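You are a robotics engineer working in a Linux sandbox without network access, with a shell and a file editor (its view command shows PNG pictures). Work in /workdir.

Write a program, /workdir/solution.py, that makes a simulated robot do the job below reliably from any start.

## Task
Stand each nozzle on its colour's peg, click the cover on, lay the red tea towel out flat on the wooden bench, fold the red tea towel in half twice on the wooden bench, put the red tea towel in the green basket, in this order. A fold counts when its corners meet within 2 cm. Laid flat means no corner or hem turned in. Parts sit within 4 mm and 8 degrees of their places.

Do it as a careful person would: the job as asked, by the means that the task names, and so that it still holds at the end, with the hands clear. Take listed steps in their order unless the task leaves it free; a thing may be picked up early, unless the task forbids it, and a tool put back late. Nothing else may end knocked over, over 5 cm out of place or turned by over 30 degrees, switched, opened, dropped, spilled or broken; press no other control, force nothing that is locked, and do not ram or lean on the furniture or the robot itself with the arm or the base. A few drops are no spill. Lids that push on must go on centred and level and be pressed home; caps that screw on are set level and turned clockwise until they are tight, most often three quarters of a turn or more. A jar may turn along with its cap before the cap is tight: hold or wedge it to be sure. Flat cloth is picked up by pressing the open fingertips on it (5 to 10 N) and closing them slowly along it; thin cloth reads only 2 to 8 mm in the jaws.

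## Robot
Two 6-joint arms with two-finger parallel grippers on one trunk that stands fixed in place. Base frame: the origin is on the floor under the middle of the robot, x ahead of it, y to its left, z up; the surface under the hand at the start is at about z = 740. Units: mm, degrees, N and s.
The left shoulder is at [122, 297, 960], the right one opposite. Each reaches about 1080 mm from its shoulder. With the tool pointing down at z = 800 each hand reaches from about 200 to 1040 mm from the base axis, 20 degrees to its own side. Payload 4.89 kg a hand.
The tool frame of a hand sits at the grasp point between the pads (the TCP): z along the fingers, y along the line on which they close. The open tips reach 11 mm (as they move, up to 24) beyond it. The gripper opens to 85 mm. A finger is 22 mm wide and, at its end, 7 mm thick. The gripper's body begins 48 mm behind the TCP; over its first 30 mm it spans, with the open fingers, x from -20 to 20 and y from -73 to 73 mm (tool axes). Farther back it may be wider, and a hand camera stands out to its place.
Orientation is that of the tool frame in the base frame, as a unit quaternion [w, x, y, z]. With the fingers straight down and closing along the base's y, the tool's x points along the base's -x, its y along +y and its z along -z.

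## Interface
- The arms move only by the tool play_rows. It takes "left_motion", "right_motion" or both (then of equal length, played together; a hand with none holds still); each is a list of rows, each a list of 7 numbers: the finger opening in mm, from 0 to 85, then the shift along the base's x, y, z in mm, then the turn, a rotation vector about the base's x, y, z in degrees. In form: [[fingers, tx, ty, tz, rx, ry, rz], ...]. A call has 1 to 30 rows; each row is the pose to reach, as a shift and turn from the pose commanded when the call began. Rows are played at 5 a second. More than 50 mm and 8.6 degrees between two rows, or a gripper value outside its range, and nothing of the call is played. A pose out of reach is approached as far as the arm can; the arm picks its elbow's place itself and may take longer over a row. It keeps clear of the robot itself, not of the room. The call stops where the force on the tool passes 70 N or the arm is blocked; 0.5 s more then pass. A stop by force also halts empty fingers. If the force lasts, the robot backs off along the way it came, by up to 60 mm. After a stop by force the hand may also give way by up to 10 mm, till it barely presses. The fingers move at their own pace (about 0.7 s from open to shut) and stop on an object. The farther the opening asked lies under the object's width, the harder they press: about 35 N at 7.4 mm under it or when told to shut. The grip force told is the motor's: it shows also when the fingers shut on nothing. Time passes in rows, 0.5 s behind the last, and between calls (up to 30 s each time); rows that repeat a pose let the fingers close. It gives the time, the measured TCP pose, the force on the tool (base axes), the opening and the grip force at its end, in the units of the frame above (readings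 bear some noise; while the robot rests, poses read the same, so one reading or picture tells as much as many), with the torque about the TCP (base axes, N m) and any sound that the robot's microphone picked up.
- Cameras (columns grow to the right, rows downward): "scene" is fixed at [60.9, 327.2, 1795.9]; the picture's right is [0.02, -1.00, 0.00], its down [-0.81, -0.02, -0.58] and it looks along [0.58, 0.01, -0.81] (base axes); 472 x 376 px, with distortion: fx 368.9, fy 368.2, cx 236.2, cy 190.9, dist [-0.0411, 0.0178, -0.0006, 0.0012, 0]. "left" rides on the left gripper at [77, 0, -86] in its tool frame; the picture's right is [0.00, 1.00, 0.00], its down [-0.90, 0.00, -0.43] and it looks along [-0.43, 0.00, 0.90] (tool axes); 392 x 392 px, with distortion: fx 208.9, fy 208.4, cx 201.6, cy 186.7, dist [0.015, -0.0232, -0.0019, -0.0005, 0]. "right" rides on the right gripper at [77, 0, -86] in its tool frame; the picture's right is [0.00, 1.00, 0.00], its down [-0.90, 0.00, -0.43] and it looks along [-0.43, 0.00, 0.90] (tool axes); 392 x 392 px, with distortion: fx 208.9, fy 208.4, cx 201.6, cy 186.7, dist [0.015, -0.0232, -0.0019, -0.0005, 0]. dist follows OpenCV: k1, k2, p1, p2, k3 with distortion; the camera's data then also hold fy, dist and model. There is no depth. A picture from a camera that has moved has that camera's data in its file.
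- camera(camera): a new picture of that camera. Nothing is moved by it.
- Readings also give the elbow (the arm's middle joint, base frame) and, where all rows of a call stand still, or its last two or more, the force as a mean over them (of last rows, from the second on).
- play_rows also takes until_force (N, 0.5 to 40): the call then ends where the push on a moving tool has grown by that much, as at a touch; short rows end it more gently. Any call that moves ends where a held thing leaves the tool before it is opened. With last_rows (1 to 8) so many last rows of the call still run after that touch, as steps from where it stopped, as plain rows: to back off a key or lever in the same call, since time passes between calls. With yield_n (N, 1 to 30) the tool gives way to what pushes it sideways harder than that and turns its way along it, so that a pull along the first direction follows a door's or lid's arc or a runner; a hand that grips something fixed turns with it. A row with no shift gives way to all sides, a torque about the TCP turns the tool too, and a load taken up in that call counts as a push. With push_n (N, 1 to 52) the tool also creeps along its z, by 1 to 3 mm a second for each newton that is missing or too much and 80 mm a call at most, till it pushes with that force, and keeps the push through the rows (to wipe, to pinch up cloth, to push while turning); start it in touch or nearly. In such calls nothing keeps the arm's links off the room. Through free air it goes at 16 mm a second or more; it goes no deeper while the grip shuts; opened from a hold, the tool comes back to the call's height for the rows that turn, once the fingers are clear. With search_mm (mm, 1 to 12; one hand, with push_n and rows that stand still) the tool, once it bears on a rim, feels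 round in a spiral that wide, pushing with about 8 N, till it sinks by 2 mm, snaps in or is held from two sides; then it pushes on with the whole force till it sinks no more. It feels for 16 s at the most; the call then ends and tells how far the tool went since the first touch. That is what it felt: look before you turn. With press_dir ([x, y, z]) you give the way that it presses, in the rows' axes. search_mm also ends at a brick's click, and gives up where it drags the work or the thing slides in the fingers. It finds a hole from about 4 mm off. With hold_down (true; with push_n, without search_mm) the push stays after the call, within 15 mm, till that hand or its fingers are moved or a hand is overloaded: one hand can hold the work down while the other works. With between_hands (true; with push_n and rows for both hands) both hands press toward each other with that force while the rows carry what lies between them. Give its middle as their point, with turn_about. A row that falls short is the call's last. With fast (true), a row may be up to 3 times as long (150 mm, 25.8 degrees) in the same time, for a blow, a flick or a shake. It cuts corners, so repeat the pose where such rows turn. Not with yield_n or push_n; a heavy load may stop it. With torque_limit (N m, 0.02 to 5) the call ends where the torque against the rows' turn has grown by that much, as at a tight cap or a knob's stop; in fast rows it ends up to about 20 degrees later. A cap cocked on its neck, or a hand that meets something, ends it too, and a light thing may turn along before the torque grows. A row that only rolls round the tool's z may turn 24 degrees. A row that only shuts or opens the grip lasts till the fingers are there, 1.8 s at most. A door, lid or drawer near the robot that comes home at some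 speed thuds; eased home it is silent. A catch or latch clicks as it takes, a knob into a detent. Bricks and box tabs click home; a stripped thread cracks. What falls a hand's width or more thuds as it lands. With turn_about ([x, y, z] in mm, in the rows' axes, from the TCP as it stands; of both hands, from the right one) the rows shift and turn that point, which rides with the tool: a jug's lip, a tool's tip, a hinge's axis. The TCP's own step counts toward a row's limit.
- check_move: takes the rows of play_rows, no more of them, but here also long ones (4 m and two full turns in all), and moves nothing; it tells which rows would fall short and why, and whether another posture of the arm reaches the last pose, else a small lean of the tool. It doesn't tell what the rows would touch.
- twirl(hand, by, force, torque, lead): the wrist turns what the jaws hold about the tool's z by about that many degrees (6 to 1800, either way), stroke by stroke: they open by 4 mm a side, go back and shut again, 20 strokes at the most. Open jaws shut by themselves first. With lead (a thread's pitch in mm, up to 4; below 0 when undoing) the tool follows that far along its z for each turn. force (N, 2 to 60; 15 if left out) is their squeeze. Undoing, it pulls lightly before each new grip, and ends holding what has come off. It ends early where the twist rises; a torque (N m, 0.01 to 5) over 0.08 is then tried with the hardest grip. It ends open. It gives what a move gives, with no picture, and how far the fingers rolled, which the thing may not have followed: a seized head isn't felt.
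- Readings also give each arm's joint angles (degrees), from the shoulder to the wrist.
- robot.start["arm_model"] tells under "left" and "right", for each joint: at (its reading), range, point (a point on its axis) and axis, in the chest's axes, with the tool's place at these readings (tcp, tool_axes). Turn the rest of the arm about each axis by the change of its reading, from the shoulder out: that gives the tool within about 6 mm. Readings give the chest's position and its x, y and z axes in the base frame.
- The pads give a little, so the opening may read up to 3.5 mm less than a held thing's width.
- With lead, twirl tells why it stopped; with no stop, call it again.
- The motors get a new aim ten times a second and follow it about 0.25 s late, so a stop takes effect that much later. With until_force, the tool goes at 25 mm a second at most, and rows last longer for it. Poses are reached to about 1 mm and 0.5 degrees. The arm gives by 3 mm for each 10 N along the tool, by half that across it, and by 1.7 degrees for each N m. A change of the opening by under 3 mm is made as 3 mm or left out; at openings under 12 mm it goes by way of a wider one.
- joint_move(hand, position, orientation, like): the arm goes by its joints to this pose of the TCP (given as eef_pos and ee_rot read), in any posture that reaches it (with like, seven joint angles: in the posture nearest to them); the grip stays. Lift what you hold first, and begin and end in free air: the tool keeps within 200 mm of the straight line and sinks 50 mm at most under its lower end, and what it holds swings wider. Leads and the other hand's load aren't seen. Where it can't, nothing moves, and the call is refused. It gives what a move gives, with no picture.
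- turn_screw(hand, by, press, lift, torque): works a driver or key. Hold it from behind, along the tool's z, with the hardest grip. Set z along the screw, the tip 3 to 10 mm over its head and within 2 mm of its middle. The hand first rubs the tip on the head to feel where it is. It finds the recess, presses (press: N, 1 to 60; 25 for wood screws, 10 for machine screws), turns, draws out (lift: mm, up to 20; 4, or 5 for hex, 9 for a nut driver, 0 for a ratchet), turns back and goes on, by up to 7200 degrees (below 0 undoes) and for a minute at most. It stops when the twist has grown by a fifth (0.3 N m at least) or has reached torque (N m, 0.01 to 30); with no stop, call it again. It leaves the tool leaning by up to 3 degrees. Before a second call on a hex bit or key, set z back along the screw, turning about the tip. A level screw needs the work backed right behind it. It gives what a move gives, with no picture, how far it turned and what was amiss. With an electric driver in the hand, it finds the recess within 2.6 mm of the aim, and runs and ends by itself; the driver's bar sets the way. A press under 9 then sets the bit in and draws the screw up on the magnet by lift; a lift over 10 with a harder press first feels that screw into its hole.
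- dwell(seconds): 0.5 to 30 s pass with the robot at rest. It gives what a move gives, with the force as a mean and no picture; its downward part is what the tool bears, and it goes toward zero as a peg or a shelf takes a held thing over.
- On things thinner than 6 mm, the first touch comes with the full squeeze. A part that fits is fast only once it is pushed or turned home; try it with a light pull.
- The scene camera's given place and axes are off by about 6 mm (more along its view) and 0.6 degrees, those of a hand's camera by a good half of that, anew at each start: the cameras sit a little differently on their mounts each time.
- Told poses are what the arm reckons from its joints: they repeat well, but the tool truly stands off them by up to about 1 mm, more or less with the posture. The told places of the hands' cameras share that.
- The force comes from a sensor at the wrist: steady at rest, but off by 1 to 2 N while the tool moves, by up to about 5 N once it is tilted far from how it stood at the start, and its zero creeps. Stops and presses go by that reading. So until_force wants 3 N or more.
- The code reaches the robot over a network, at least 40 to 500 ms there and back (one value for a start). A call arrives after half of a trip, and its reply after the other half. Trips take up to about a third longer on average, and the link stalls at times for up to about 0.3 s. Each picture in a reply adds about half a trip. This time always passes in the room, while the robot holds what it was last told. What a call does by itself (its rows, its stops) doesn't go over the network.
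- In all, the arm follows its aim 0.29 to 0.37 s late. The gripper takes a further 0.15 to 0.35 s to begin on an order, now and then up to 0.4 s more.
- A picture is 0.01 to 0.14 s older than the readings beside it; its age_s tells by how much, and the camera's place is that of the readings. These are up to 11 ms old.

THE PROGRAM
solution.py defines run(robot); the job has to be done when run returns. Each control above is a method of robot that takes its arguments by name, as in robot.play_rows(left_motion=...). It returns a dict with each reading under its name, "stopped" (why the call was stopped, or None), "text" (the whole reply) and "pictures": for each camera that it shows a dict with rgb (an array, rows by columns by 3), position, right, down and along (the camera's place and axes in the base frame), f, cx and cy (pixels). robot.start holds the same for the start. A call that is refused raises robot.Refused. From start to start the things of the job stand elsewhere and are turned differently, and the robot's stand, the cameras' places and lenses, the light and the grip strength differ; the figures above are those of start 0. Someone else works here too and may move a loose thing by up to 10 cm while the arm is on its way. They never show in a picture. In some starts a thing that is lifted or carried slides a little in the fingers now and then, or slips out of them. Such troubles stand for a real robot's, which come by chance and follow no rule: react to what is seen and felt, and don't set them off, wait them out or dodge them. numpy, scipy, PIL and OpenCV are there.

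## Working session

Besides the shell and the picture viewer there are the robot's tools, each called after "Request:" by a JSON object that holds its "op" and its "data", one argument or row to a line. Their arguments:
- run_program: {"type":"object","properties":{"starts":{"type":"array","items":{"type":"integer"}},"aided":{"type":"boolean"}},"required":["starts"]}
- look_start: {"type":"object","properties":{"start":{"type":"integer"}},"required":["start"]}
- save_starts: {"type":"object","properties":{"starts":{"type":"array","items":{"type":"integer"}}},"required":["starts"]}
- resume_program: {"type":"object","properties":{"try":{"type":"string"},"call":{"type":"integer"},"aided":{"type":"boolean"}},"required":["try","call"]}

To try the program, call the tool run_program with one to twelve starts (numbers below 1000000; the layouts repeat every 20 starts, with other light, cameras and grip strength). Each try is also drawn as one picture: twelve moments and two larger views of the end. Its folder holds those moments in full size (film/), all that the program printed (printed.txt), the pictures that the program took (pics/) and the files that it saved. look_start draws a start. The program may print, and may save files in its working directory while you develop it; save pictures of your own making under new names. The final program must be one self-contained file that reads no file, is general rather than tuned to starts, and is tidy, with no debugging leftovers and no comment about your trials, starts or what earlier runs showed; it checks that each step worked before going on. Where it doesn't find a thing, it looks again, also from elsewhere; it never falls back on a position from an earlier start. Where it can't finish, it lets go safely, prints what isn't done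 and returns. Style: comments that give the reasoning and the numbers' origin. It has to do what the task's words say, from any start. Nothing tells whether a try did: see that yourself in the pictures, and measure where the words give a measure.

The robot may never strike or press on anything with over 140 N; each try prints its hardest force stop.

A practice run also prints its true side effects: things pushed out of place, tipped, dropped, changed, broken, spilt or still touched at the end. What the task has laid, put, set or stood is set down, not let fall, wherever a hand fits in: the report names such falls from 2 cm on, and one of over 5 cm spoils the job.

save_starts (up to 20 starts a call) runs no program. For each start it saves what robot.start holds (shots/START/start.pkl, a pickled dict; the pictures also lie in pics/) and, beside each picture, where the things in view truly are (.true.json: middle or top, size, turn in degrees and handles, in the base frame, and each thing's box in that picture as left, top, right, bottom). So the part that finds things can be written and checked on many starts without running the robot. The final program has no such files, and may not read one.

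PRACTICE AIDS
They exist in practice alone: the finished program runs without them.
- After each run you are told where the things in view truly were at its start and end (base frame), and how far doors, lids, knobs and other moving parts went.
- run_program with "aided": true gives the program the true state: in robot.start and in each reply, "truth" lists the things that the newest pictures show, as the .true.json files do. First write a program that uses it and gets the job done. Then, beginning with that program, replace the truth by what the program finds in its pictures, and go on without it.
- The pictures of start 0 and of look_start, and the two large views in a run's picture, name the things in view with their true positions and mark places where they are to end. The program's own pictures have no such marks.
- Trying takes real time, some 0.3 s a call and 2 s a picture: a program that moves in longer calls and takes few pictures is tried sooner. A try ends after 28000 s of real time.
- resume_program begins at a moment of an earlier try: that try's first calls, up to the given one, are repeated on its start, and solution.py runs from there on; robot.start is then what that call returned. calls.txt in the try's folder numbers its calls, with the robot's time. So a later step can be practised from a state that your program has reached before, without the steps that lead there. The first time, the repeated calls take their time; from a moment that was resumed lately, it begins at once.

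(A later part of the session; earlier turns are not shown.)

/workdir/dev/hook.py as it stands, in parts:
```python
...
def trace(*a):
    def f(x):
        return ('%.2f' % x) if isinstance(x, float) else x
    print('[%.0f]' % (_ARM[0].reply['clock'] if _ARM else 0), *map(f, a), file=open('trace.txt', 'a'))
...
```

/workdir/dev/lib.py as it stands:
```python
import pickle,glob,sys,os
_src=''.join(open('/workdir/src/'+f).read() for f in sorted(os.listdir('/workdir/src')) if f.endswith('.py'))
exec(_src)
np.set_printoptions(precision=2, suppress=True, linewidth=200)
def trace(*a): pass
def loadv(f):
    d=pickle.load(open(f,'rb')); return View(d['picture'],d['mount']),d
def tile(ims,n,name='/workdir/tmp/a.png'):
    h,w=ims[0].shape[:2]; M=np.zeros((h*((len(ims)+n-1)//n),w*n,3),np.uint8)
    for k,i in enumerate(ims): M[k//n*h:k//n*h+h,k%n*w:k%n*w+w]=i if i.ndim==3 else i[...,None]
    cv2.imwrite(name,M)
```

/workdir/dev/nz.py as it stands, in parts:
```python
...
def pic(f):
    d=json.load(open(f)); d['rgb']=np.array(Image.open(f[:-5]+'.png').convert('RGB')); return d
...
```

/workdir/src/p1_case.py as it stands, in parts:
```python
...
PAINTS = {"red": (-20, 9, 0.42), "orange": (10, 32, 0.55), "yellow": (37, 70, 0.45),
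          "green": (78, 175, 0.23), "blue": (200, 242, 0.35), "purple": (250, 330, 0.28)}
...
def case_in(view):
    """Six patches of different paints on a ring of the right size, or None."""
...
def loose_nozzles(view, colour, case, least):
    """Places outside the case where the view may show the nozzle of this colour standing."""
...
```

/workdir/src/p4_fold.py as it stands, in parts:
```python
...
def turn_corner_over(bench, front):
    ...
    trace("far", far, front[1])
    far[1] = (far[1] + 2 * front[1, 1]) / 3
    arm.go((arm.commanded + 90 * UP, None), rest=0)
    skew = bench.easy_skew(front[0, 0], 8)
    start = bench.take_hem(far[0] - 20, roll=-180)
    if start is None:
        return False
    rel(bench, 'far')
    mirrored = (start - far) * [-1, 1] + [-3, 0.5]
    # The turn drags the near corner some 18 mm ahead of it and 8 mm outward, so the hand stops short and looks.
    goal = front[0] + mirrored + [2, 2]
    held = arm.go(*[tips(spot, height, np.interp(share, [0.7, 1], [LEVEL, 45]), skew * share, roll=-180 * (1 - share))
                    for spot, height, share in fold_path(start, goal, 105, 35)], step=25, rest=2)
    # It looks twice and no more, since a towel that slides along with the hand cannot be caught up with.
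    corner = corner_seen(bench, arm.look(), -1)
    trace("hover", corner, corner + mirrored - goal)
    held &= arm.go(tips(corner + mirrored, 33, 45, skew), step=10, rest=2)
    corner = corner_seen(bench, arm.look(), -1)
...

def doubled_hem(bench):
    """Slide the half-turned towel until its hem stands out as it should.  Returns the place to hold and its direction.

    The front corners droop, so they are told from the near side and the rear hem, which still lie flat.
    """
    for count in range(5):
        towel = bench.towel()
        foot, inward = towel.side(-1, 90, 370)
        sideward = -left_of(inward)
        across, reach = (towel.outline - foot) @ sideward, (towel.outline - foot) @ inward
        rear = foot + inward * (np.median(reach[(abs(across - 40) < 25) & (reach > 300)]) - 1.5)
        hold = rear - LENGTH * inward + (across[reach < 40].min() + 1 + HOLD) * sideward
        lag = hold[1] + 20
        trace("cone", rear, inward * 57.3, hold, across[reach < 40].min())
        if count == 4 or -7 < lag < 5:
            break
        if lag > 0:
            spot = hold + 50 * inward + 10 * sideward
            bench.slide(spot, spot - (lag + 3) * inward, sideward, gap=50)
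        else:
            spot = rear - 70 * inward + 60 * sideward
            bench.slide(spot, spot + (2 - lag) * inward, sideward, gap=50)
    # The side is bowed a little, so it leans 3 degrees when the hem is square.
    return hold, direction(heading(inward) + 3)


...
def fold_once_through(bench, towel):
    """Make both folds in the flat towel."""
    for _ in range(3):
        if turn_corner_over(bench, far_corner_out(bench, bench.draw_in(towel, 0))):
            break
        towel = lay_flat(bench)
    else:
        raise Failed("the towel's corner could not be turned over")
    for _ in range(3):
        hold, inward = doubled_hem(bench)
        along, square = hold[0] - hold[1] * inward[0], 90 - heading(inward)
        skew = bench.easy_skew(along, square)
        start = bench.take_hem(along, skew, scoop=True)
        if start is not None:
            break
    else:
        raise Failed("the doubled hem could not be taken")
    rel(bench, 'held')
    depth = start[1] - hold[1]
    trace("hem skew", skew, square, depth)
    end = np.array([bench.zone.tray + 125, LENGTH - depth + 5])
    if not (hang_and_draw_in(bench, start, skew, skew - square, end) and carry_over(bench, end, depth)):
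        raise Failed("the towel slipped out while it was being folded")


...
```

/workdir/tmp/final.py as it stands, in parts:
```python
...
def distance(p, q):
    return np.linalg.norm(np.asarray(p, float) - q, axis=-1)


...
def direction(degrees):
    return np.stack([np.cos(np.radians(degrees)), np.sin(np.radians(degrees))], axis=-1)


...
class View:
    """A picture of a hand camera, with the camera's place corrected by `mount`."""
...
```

```bash
cd /workdir/dev && cat > gr.py <<'E'
from lib import *
from nz import pic
import random
F=[f for d in sorted(glob.glob('/workdir/runs/09[0-28]_start*')) for f in sorted(glob.glob(d+'/pics/*_left.json'))[:14]]
print(len(F)); n=0; D=[]
for f in F:
    v=View(pic(f),np.zeros(6)); r=[]
    for g in [(95,175,.28),(78,175,.23)]:
        PAINTS['green']=g; c=case_in(v); r.append((c, c and loose_nozzles(v,'green',c,.52)))
    (a,la),(b,lb)=r
    if (a is None)!=(b is None) or (a and (distance(a.centre,b.centre)>.7 or len(la)!=len(lb))): print(f[14:],a and (a.centre,a.error,la),b and (b.centre,b.error,lb))
    elif a: n+=1; D.append([a.error,b.error])
print(n,np.mean(D,0))
E
time python3 gr.py
```

```text
462
090_start21/pics/011_left.json (array([685.39, 149.62]), np.float64(0.6999074262351485), []) (array([685.39, 149.62]), np.float64(0.6999038707010203), [array([1044.96,  -27.82])])
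090_start21/pics/021_left.json (array([685.52, 147.7 ]), np.float64(1.2303177998377977), [array([478.78, 188.74])]) (array([685.55, 147.76]), np.float64(1.2266389126435255), [array([478.6 , 189.11]), array([ 884.6 , -210.91])])
090_start22/pics/004_left.json (array([616.69, 360.2 ]), np.float64(0.46701874256792775), []) (array([616.73, 360.2 ]), np.float64(0.4675169903791191), [array([414.9 , 400.39])])
090_start26/pics/006_left.json (array([612.17, 226.97]), np.float64(0.13953985222939178), []) (array([612.17, 226.97]), np.float64(0.1403404431872859), [array([815.22, -84.38])])
090_start26/pics/016_left.json (array([611.89, 226.86]), np.float64(0.21082820912655148), []) (array([611.89, 226.86]), np.float64(0.2104763072873573), [array([816.05, -86.25])])
090_start26/pics/031_left.json (array([614.38, 227.87]), np.float64(0.22974662753984418), []) (array([614.38, 227.87]), np.float64(0.22920150229262135), [array([1033.59,   81.81])])
090_start27/pics/000_left.json (array([618.26, 218.49]), np.float64(1.656406075771759), [array([409.46, 259.21])]) (array([618.27, 218.44]), np.float64(1.6217972859731236), [array([409.47, 258.82]), array([969.6 , -38.24])])
090_start27/pics/021_left.json (array([617.61, 221.  ]), np.float64(1.275030711443417), [array([408.87, 261.72])]) (array([617.6, 221. ]), np.float64(1.2741014402404627), [array([408.86, 261.38]), array([967.65, -16.37])])
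090_start31/pics/011_left.json (array([723.91, 255.87]), np.float64(0.5028472297025226), [array([889.28, 657.27])]) (array([723.91, 255.87]), np.float64(0.5030390042529518), [array([1094.9 ,   34.84]), array([889.16, 656.12])])
090_start34/pics/011_left.json (array([613.  , 223.41]), np.float64(0.12157762949337914), []) (array([613.  , 223.41]), np.float64(0.12137080621927886), [array([987.22,  35.93])])
090_start34/pics/023_left.json (array([613.35, 220.97]), np.float64(5.975737110360351), [array([410.95, 262.41]), array([882.42, 559.12])]) None
092_start24/pics/011_left.json (array([614.69, 219.75]), np.float64(0.19288400543854028), []) (array([614.69, 219.75]), np.float64(0.193003271273704), [array([929.05,   6.35])])
092_start29/pics/011_left.json (array([611.47, 225.03]), np.float64(0.5545564866638361), []) (array([611.47, 225.03]), np.float64(0.5544723505244049), [array([966.89,   1.96])])
092_start32/pics/018_left.json (array([608.11, 227.82]), np.float64(1.7386706616387138), []) (array([608.16, 227.78]), np.float64(1.6652677537905807), [array([399.92, 269.22])])
092_start36/pics/011_left.json (array([690.34, 293.  ]), np.float64(0.20973299061879652), []) (array([690.34, 293.  ]), np.float64(0.20972496678505598), [array([1049.8 ,  116.01])])
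092_start37/pics/011_left.json (array([611.79, 222.92]), np.float64(0.7772833708719169), []) (array([611.79, 222.92]), np.float64(0.7770678779415011), [array([936.7 , -29.41])])
092_start39/pics/011_left.json (array([682.58, 148.66]), np.float64(0.8007247428204969), []) (array([682.58, 148.66]), np.float64(0.8006700469417362), [array([1040.57,  -84.64])])
092_start41/pics/021_left.json (array([683.38, 152.42]), np.float64(0.5846921997918294), [array([480.58, 195.23])]) (array([683.34, 152.39]), np.float64(0.5648736732480395), [array([480.  , 194.74]), array([ 876.85, -201.13])])
092_start42/pics/024_left.json None (array([625.79, 367.  ]), np.float64(5.5996430600499565), [array([413.15, 410.03])])
098_start43/pics/011_left.json (array([614.76, 223.48]), np.float64(0.5839546167752825), []) (array([614.76, 223.48]), np.float64(0.5840712710098005), [array([991.32,  19.88])])
098_start44/pics/003_left.json (array([620.03, 223.19]), np.float64(0.6706116941280561), []) (array([620.04, 223.28]), np.float64(0.7243733269438946), [array([418.35, 261.9 ])])
098_start44/pics/018_left.json (array([618.82, 223.55]), np.float64(0.7480476407713331), []) (array([618.84, 223.6 ]), np.float64(0.7285917859022488), [array([415.84, 262.44])])
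098_start46/pics/011_left.json (array([616.4 , 223.96]), np.float64(0.9520410070924454), []) (array([616.39, 223.96]), np.float64(0.9517833750973955), [array([998.86,  93.58])])
098_start46/pics/021_left.json (array([620.87, 222.37]), np.float64(1.2196604922920755), [array([412.66, 262.48])]) (array([620.87, 222.31]), np.float64(1.1128389327794286), [array([412.57, 262.51]), array([831.46, -82.49])])
098_start48/pics/018_left.json (array([613.68, 223.8 ]), np.float64(0.8992825602173107), []) (array([613.57, 223.75]), np.float64(0.8922510281557086), [array([409.36, 265.62])])
098_start49/pics/003_left.json (array([613.87, 224.73]), np.float64(0.535467599790476), []) (array([613.88, 224.73]), np.float64(0.5352694106856526), [array([413.86, 264.35])])
098_start49/pics/018_left.json (array([613.34, 224.59]), np.float64(0.5378127737820582), []) (array([613.3 , 224.54]), np.float64(0.6100916270424043), [array([411.97, 264.72])])
098_start50/pics/011_left.json (array([617.79, 225.43]), np.float64(0.18447508233881094), []) (array([617.79, 225.43]), np.float64(0.18447449445503056), [array([888.  ,   4.44])])
098_start51/pics/011_left.json (array([721.07, 261.14]), np.float64(0.24868414253801485), [array([1095.01,   35.31])]) (array([721.07, 261.14]), np.float64(0.24884373853102773), [array([1093.12,   37.36]), array([881.24, 660.03])])
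098_start51/pics/048_left.json (array([721.28, 261.32]), np.float64(0.7235929310024146), [array([928.05, 605.28])]) (array([721.28, 261.32]), np.float64(0.7238556181828075), [])
098_start54/pics/011_left.json (array([616.97, 229.92]), np.float64(0.6596907686728792), []) (array([616.97, 229.92]), np.float64(0.6605251127355379), [array([986.36,  46.46])])
339 [0.95 0.94]
real	1m13.145s
user	1m15.532s
sys	0m12.151s
```

```bash
cd /workdir && python3 dev/tab3.py 090 092 098; grep -n -A40 "\] front" runs/098_start45/trace.txt | tail -42 | cut -c1-220; cat dev/rs.py dev/g8.py
```

```text
090/21 far(24,-12) mir(13) c2(-5,0) err(5,1) d(-3,5,18) >(6,6,28) h-14 grip(0)(2,5,23)2.40 e(9,3) w140 p(229,151) 8/12 8/12
090/22 far(23,-17) mir(17) c2(-3,3) err(4,0) d(1,8,30) >(6,1,21) h-12 >(10,-1,27) h-20 grip(-6)(3,4,18)2.30 e(5,0) w138 p(224,153) 9/17 12/20
090/26 far(24,-8) mir(11) c2(-4,1) err(2,0) d(-6,7,17) >(5,7,20) h-13 >(5,10,23) h-18 grip(-5)(1,10,12)2.30 e(1,6) w140 p(224,152) 8/13 9/11
090/27 far(21,-12) mir(13) c2(-7,0) err(6,-7) d(-4,-2,19) >(9,-9,23) h-13 >(23,-17,33) h-18 grip(-4)(1,-2,18)2.90 e(33,-16) w161 p(233,164) 37/37 103/103
090/28 far(25,-7) mir(7) c2(2,5) err(2,1) d(-2,9,23) >(9,2,24) h-5 >(15,1,31) h-17 grip(-5)(5,6,19)2.50 e(2,6) w138 p(226,153) 9/13 9/12
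090/30 far(24,-15) mir(14) c2(-1,7) err(6,-1) d(-3,5,13) >(5,2,14) h-14 grip(3)(2,5,14)1.60 e(159,-61)
090/31 far(23,-12) mir(15) c2(-6,0) err(2,-3) d(-5,5,18) >(0,3,23) h-25 >(1,10,16) h-17 grip(-4)(-3,11,11)2.40 e(-9,6) w140 p(221,151) 13/20 16/22
090/34 far(23,-13) mir(16) c2(-8,-1) err(3,1) d(-6,9,21) >(1,5,21) h-17 grip(-6)(-3,8,12)2.30 e(5,4) w138 p(223,149) 9/13 9/14
092/24 far(25,-16) mir(17) c2(-11,-3) err(2,-3) d(-7,5,23) >(1,13,29) h-21 M2 grip(-4)(-2,12,9)2.20 e(-1,4) w139 p(223,151) 8/14 9/11
092/29 far(23,-17)
092/32 far(23,-17) mir(17) c2(-13,-1) err(3,1) d(-5,6,21) >(6,11,26) h-20 M-3 grip(-9)(3,10,15)2.50 e(3,1) w137 p(221,154) 6/16 12/19
092/33 far(24,-14) mir(15) c2(-8,7) err(3,0) d(-7,8,12) >(0,8,20) h-18 M6 grip(-5)(-2,8,10)2.30 e(4,3) w139 p(224,151) 8/16 13/19
092/35 far(24,-13) mir(15) c2(-8,1) err(2,-3) d(-6,3,19) >(4,0,21) h-17 M2 grip(-4)(1,5,17)2.40 e(4,1) w139 p(223,152) 10/17 9/16
092/36 far(23,-15) mir(17) c2(-12,-2) err(4,0) d(-4,7,21) >(6,4,26) h-19 M1 grip(-11)(2,8,13)2.30 e(3,4) w137 p(224,151) 9/12 10/16
092/37 far(23,-20) mir(20) c2(-10,-2) err(4,-2) d(-7,4,24) >(1,-1,23) h-24 M-3 grip(-12)(-2,7,14)2.40 e(3,2) w138 p(222,152) 5/15 10/18
092/38 far(25,-13) mir(14) c2(-2,6) err(4,-4) d(-5,3,13) >(0,3,15) h-16 M3 grip(-1)(-2,5,12)2.30 e(8,2) w139 p(226,153) 9/14 14/16
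092/39 far(24,-13) mir(17) c2(-10,-2) err(3,0) d(-4,7,21) >(8,0,30) h-21 M-1 grip(-9)(2,7,19)2.30 e(7,3) w140 p(222,152) 10/13 9/12
092/40 far(24,-15) mir(17) c2(-10,6) err(4,1) d(-5,7,14) >(3,4,22) h-21 M2 grip(-8)(-1,8,14)2.50 e(10,-5) w143 p(229,150) 12/18 12/18
092/41 far(23,-16) mir(17) c2(-5,0) err(4,-1) d(5,5,34) >(11,-3,20) h-16 M-2 grip(-4)(7,1,20)2.40 e(7,4) w139 p(225,157) 16/21 18/22
092/42 far(23,-13) mir(16) c2(-7,2) err(6,0) d(-4,8,17) >(3,6,19) h-17
098/43 far(23,-13) mir(14) c2(-5,7) err(4,-3) d(-4,4,12) >(7,0,24) h-22 grip(-6)(-1,6,15)2.30 e(5,0) w139 p(223,149) 8/14 7/17
098/44
098/45 far(24,-18) mir(16) c2(-13,-3) err(2,-2) d(-4,-3,25) >(-1,-6,19) h-22 grip(-9)(-5,-2,12)2.40 e(39,-17) w158 p(232,162) 45/45 272/273
098/46 far(25,-12) mir(13) c2(-7,3) err(4,2) d(-4,9,16) >(-1,6,17) h-13 >(-1,7,24) h-19 grip(-9)(-5,9,10)2.30 e(-3,5) w142 p(227,153) 18/18 17/17
098/47 far(24,-16) mir(15) c2(-9,-1) err(4,-2) d(-6,3,21) >(2,3,20) h-20 grip(-5)(0,5,12)2.40 e(0,3) w141 p(221,153) 9/13 7/10
098/48 far(24,-13) mir(16) c2(-12,-2) err(8,-1) d(0,9,20) >(5,12,29) h-26 grip(-7)(-2,14,8)2.80 e(2,-2) w137 p(228,153) 9/13 6/11
098/49 far(23,-14) mir(15) c2(-7,0) err(3,0) d(-6,5,20) >(5,3,19) h-15 grip(-4)(1,6,17)2.30 e(3,3) w137 p(222,152) 10/15 10/13
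098/50 far(25,-14) mir(16) c2(-6,5) err(2,-2) d(-4,9,25) >(11,0,24) h-17 grip(-3)(3,8,22)2.40 e(2,6) w136 p(222,151) 11/14 13/18
098/51 far(22,-14) mir(13) c2(2,1) err(6,-5) d(-2,0,19) >(10,2,18) h-13 >(9,3,21) h-20 grip(-5)(6,8,17)2.40 e(-1,3) w141 p(223,152) 8/19 7/15
098/52 far(23,-14) mir(14) c2(-10,6) err(3,0) d(-6,5,13) >(4,5,21) h-20 grip(-7)(1,6,8)2.40 e(0,1) w139 p(225,151) 6/16 11/18
098/53 far(25,-16) mir(16) c2(-8,0) err(4,-2) d(-4,5,20) >(9,3,29) h-19 grip(-6)(2,7,21)2.50 e(4,1) w139 p(224,152) 8/13 7/13
098/54 far(23,-12) mir(16) c2(-8,9) err(3,-5) d(-6,4,10) >(-1,12,19) h-18 grip(-5)(-3,12,15)2.30 e(-1,0) w138 p(225,152) 14/14 11/12
63-[333] TOWEL 10 far_corne [[153, 413], [-128, 425], [-153, -10], [139, -15]] [1, 1, 1, -10] 0.98 8 seen 1.000 439 296 [[-152, -6], [133, -16], [154, 416], [-130, 423]]
64:[333] front [-152.2   -8.3  140.5  -16. ]
65-[336] TOWEL 11 turn_corn [[153, 413], [-128, 425], [-153, -10], [139, -15]] [1, 1, 1, -10] 0.98 8 seen 0.044 94 72 [[136, -22], [139, 50], [50, 28], [52, -22]]
66-[336] far [137. -22.] [140.5 -16. ]
67-[351] hem 117.00 2.00 [-2.9  2.3  5.6]
68-[351] REL far [[36, 415, 0], [-246, 427, 0], [-270, -8, 0], [24, -18, 5]]
69-[360] TOWEL 12 turn_corn [[148, 269], [-100, 416], [-165, -13], [-158, -3]] [1, 1, -3, 48] 0.62 49 seen 0.034 84 70 [[-85, -22], [-108, 46], [-158, 50], [-163, -15]]
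70-[360] hover [-163.  -15.] [-12.8  -8.7]
71-[362] TOWEL 13 turn_corn [[139, 256], [-98, 416], [-165, -13], [-170, -12]] [1, 1, -3, 45] 0.61 47 seen 0.023 71 70 [[-97, -23], [-131, 49], [-158, 50], [-163, -15]]
72-[364] turned -4 [17.  16.5] [-163.  -15.] True 2.00
73-[364] SPREAD held 438 439 [[139, 256, 1], [-98, 416, 1], [-165, -13, -3], [-169, -16, 22]] 0.61 34
74-[373] TOWEL 15 doubled_h [[139, 256], [-98, 416], [-165, -14], [-166, -20]] [1, 1, -2, 17] 0.61 34 seen 0.617 446 274 [[-169, -23], [-31, -36], [140, 268], [-102, 414]]
75-[373] cone [-115.5  411.8] [ 7.3 56.8] [-120.9  -22. ] 0.14
76-[385] hem -119.24 2.40 [-1.5  0.9  1.8]
77-[385] REL held [[258, 258, -7], [21, 418, -7], [-46, -9, -1], [-51, -11, 11]]
78-[385] hem skew 0.35 4.35 19.97
79-[392] REL hang [[-37, 30, -421], [-35, 29, -423], [-45, -6, 11], [-23, 33, 3]]
80-[404] REL drawn [[-94, -397, -11], [-55, -414, -11], [-44, 10, 8], [-39, 29, 0]]
81-[408] TOWEL 16 fold_once [[-145, 20], [-107, 2], [-119, 227], [-106, 254]] [1, 1, 185, 184] 0.32 195 seen 0.320 295 176 [[-144, 19], [17, -12], [52, 211], [-118, 256]]
82-[408] free end [-148.1    0. ] [ 6.9 56.9] 158.34 9.91
83-[412] goal [-89.2  10.8]
84-[412] REL down [[-57, 8, -16], [-17, -10, -16], [-46, -5, -5], [-52, -3, 7]]
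85-[422] TOWEL 17 fold_twic [[-148, 21], [-107, 2], [-133, 5], [-138, 3]] [1, 1, 1, 14] 0.28 29 seen 0.274 232 162 [[-139, 0], [13, -7], [30, 187], [-123, 219]]
86-[422] pack 231.54 162.39
87-[422] SPREAD folded 45 45 [[-148, 21, 1], [-107, 2, 1], [-133, 5, 1], [-138, 3, 14]] 0.28 29
88-[424] BASKET [280.5 214.9] [0.4 1.8] -0.40 zone [  -5.8 -397.1] -45.16 -176.00
89-[424] fetch 0.00 0
90-[425] TOWEL 18 open_end_ [[-148, 21], [-107, 2], [-133, 5], [-138, 3]] [1, 1, 1, 14] 0.28 29 seen 0.273 232 163 [[-139, 0], [13, -6], [30, 188], [-122, 219]]
91-[437] slide [-32.3  95.9] [87.7 95.9] 5.86 0.00 None [-0.8 -0.8  5.4] [ 0.8 -0.7 -2.9]
92-[441] TOWEL 19 open_end_ [[-20, 10], [24, -3], [-2, -4], [-6, -7]] [1, 1, 1, 13] 0.28 24 seen 0.272 225 166 [[-4, -9], [146, 4], [130, 207], [-12, 211]]
93-[441] open end [ 12.6 -10. ] [-0.3 57.3] 221.94
94-[447] slide [57.3 45.3] [57.3 33.3] -0.33 0.00 None [ 2.1 -0.8  4.6] [ 0.7  0.  -3.5]
95-[452] TOWEL 20 open_end_ [[-20, -2], [24, -15], [-3, -14], [-7, -19]] [1, -1, -2, 11] 0.28 24 seen 0.272 226 167 [[-4, -20], [148, -6], [130, 197], [-14, 201]]
96-[452] open end [ 11.2 -20. ] [ 0.8 57.3] 221.94
97-[463] hem 11.20 2.70 [1.8 0.3 9.4]
98-[463] REL held [[-31, 3, -2], [11, -9, -1], [-15, -7, 1], [-21, -14, 4]]
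99-[471] BASKET [279.8 214.6] [-0.3  1.5] -0.72 zone [  -5.8 -397.1] -45.16 -176.00
100-[471] carry 30.00 0.84 True
101-[481] REL down [[-154, 222, -27], [-171, 144, -23], [-13, -3, 11], [-16, -5, 18]]
102-[488] BASKET [280.6 215.1] [0.5 1.9] -0.36 zone [  -5.8 -397.1] -45.16 -176.00
103-[488] TOWEL 21 run [[66, 340], [50, 262], [204, 108], [201, 104]] [1, 5, 5, 15] 0.36 51 seen 0.365 313 233 [[298, 107], [345, 230], [70, 341], [47, 250]]
104-[488] SPREAD END 272 273 [[-214, 125, 1], [-231, 47, 5], [-76, -107, 5], [-79, -111, 15]] 0.36 51
import glob, json
def resumed(robot, run=None):
    run = run or json.load(open('/workdir/tmp/queue.json'))['v'][0]['run']
    "a Bench rebuilt from the last plan of an earlier try, and the next variant of the queue"
    arm = Arm(robot, 'left'); fs = sorted(glob.glob('/workdir/runs/%s_start%d/v*.pkl' % (run, start_no())))
    d = [d for d in (pickle.load(open(f, 'rb')) for f in fs) if 'zone' in d][-1]
    arm.mount = d['mount']; bench = Bench.__new__(Bench); bench.arm = arm; bench.zone = Zone(*d['zone'])
    bench.case = np.array([bench.zone.tray - 85, 277.])
    n = int(os.getcwd().split('/')[-1][:3]); q = json.load(open('/workdir/tmp/queue.json'))
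    v = q['v'][(n - q['first']) % len(q['v'])]; trace('VARIANT', v)
    return bench, v
far_corner_out = lambda bench, towel: front_corners(towel)
Bench.draw_in = lambda self, towel, middle: towel
@guarded
def run(robot):
    bench, v = resumed(robot); P.update(v, peek=1)
    fold_twice(bench, bench.towel())
```

```bash
cd /workdir && cat > dev/reg.py <<'E'
import sys,glob,re,ast,numpy as np
np.set_printoptions(precision=2,suppress=True,linewidth=200)
def corners(l): return np.array(ast.literal_eval(re.search(r'\[\[.*?\]\]',l).group(0)),float)
def vecs(l): return [np.array(m.split(),float) for m in re.findall(r'\[([^\]]*)\]',l)[1:]]
R=[]
for r in sys.argv[1:]:
  for d in sorted(glob.glob(f'runs/{r}_start*'),key=lambda d:int(d.split('start')[-1])):
    x={}
    for l in open(d+'/trace.txt').read().split('\n'):
        if 'REL far' in l: x={'far':corners(l)[3,1]}
        elif ' turned ' in l: x['skew']=float(l.split()[2]); m,est=vecs(l)[:2]; x['mir']=m[1]
        elif 'SPREAD held' in l: c=corners(l); x['err']=est[1]-c[2,1]; x['c2']=c[2,1]; x['dheld']=c[3,1]-c[2,1]
        elif 'REL held' in l and 'e' not in x: c=corners(l); x['dg']=c[3,1]-c[2,1]; x['dz']=c[3,2]-c[2,2]; x['da']=c[3,0]-c[2,0]; x['g2']=c[2,1]
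        elif 'hem skew' in l: x['hs'],x['sq'],x['depth']=map(float,l.split()[3:6])
        elif 'REL hang' in l: c=corners(l); x['h3']=c[3,1]; x['h2']=c[2,1]
        elif 'REL drawn' in l: c=corners(l); x['e'],x['eb']=(c[1]-c[0])[:2]; x['d3']=c[3,1]; x['d2']=c[2,1]
    if 'e' in x and x['e']<100: x['id']=d[5:].replace('_start','/'); R.append(x)
K=['skew','far','mir','err','c2','dheld','g2','da','dg','dz','hs','sq','depth','h2','h3','d2','d3','e','eb']
print(' '*7,*[k.rjust(5) for k in K])
for x in sorted(R,key=lambda x:x['dg']): print(x['id'].ljust(7),*['%5.0f'%x.get(k,99) for k in K])
A=np.array([[1,x['skew']-8,x['mir']+x['far'],x['err'],x['c2']+8] for x in R])
for k in ('dheld','dg'):
    y=np.array([x[k] for x in R]); s=np.linalg.lstsq(A,y,rcond=None)[0]; print(k,s,y.std(),(y-A@s).std())
E
python3 dev/reg.py 090 092 098
```

```text
         skew   far   mir   err    c2 dheld    g2    da    dg    dz    hs    sq depth    h2    h3    d2    d3     e    eb
090/27      8   -12    13    -7    -7    -2    -4     1    -2    18     5     5    15    -6    23     8    20    33   -16
098/45     -4   -18    16    -2   -13    -3    -9    -5    -2    12     0     4    20    -6    33    10    29    39   -17
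092/41      0   -16    17    -1    -5     5    -4     7     1    20     4     4    13    -6    27    10    15     7     4
090/22      8   -17    17     0    -3     8    -6     3     4    18     4     4    17     3    32     9    18     5     0
090/21      0   -12    13     1    -5     5     0     2     5    23     7     7    10    -7    15     7    14     9     3
092/35      8   -13    15    -3    -8     3    -4     1     5    17     3     3    14     3    32    11    17     4     1
092/38      8   -13    14    -4    -2     3    -1    -2     5    12     6     6    13   -10    36    12    17     8     2
098/47      8   -16    15    -2    -9     3    -5     0     5    12     7     7    16    -3    21     7    16     0     3
090/28      8    -7     7     1     2     9    -5     5     6    19     4     4    14     0    36    11    15     2     6
098/43      8   -13    14    -3    -5     4    -6    -1     6    15     7     7    18    -1    25     9    16     5     0
098/49      8   -14    15     0    -7     5    -4     1     6    17     6     6    12    -8    33    11    16     3     3
098/52      8   -14    14     0   -10     5    -7     1     6     8     4     4    17     4    22    11    15     0     1
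092/37      8   -20    20    -2   -10     4   -12    -2     7    14     5     5    21    -3    20    12    19     3     2
092/39      0   -13    17     0   -10     7    -9     2     7    19     6     6    17     1    33    11    17     7     3
098/53      8   -16    16    -2    -8     5    -6     2     7    21     4     4    16   -12    11    12    17     4     1
090/34      8   -13    16     1    -8     9    -6    -3     8    12     5     5    14     3    36    12    17     5     4
092/33      8   -14    15     0    -8     8    -5    -2     8    10     5     5    15     3    22    12    16     4     3
092/36      8   -15    17     0   -12     7   -11     2     8    13     5     5    16    -5    18     5    13     3     4
092/40      8   -15    17     1   -10     7    -8    -1     8    14     5     5    18    -4    29    15    22    10    -5
098/50      8   -14    16    -2    -6     9    -3     3     8    22     6     6    14    -6    32    10    15     2     6
098/51      8   -14    13    -5     2     0    -5     6     8    17     6     6    17    -3    21     2    14    -1     3
098/46      8   -12    13     2    -7     9    -9    -5     9    10     5     5    16    -5    19     4    15    -3     5
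090/26      8    -8    11     0    -4     7    -5     1    10    12     6     6    14     0    22    10    15     1     6
092/32      8   -17    17     1   -13     6    -9     3    10    15     3     3    18    -2    12     9    16     3     1
090/31      8   -12    15    -3    -6     5    -4    -3    11    11     8     8    14    -9    12     2    14    -9     6
092/24      8   -16    17    -3   -11     5    -4    -2    12     9     6     6    18    -3    10     8    17    -1     4
098/54      8   -12    16    -5    -8     4    -5    -3    12    15     7     7    15    -6    11    12    20    -1     0
098/48      8   -13    16    -1   -12     9    -7    -2    14     8    11    11    22    -6     0    10    16     2    -2
dheld [6.09 0.35 0.84 1.13 0.11] 3.086342528638329 1.241921991192863
dg [ 7.    0.6   1.07  0.43 -0.12] 3.6323377528831773 2.479212865795889
```

```bash
cd /workdir && grep -h "left the tool" runs/0[6-9]*/trace.txt | cut -c1-110 | head -20; grep -l "left the tool" runs/*/trace.txt | wc -l; ls runs/098_start53; cat runs/098_start53/printed.txt | head
```

```text
[529] SHORT hang_and_draw_in stopped in row 29 (left hand): the held thing left the tool; the commanded pose i
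[200] SHORT click_cover stopped in row 5 (left hand): the held thing left the tool; the commanded pose is now 
3
b260.pkl
b495.pkl
b506.pkl
b543.pkl
b562.pkl
calls.txt
film
film.png
pics
printed.txt
solution.py
trace.txt
v00.jpg
v00.pkl
v01.jpg
v01.pkl
v02.jpg
v02.pkl
v03.jpg
v03.pkl
v04.jpg
v04.pkl
v05.jpg
v05.pkl
v06.jpg
v06.pkl
v07.jpg
v07.pkl
v08.jpg
v08.pkl
v09.jpg
v09.pkl
v10.jpg
v10.pkl
v11.jpg
v11.pkl
v12.jpg
v12.pkl
v13.jpg
v13.pkl
v14.jpg
v14.pkl
v15.jpg
v15.pkl
v16.jpg
v16.pkl
v17.jpg
v17.pkl
v18.jpg
v18.pkl
v19.jpg
v19.pkl
v20.jpg
v20.pkl
v21.jpg
v21.pkl
Done.
```

```bash
cd /workdir && python3 - <<'E'
p='src/p4_fold.py'; s=open(p).read()
s=s.replace("""    mirrored = (start - far) * [-1, 1] + [-3, 0.5]
""","""    # The top hem had better end behind the lower one than ahead of it, for the edge will sweep out only that slack.
    # Each degree of skew moves the corner, 24 mm from the fingertips, 0.42 mm inward.
    mirrored = (start - far) * [-1, 1] + [-3, 5.5 - 0.42 * skew]
""")
s=s.replace('''def doubled_hem(bench):
    """Slide the half-turned towel until its hem stands out as it should.  Returns the place to hold and its direction.
''','''def doubled_hem(bench, least):
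    """Slide the half-turned towel until its hem stands out by `least` to 27 mm.  Returns the hold and its direction.
''')
s=s.replace("lag = hold[1] + 20\n","lag = hold[1] + (least + 26) / 2\n")
s=s.replace("if count == 4 or -7 < lag < 5:","if count == 4 or least < -hold[1] < 27:")
s=s.replace("""    for _ in range(3):
        hold, inward = doubled_hem(bench)
""","""    # If the fingers get only one layer, the hem is brought farther out.
    for least in (16, 21, 22):
        hold, inward = doubled_hem(bench, least)
""")
open(p,'w').write(s)
E
sh dev/mk.sh t5; cat dev/mk.sh dev/t5.py
```

```text
cd /workdir; cat src/p*.py dev/hook.py ${1:+dev/$1.py} > solution.py; python3 -m py_compile solution.py
run = guarded(run)
```

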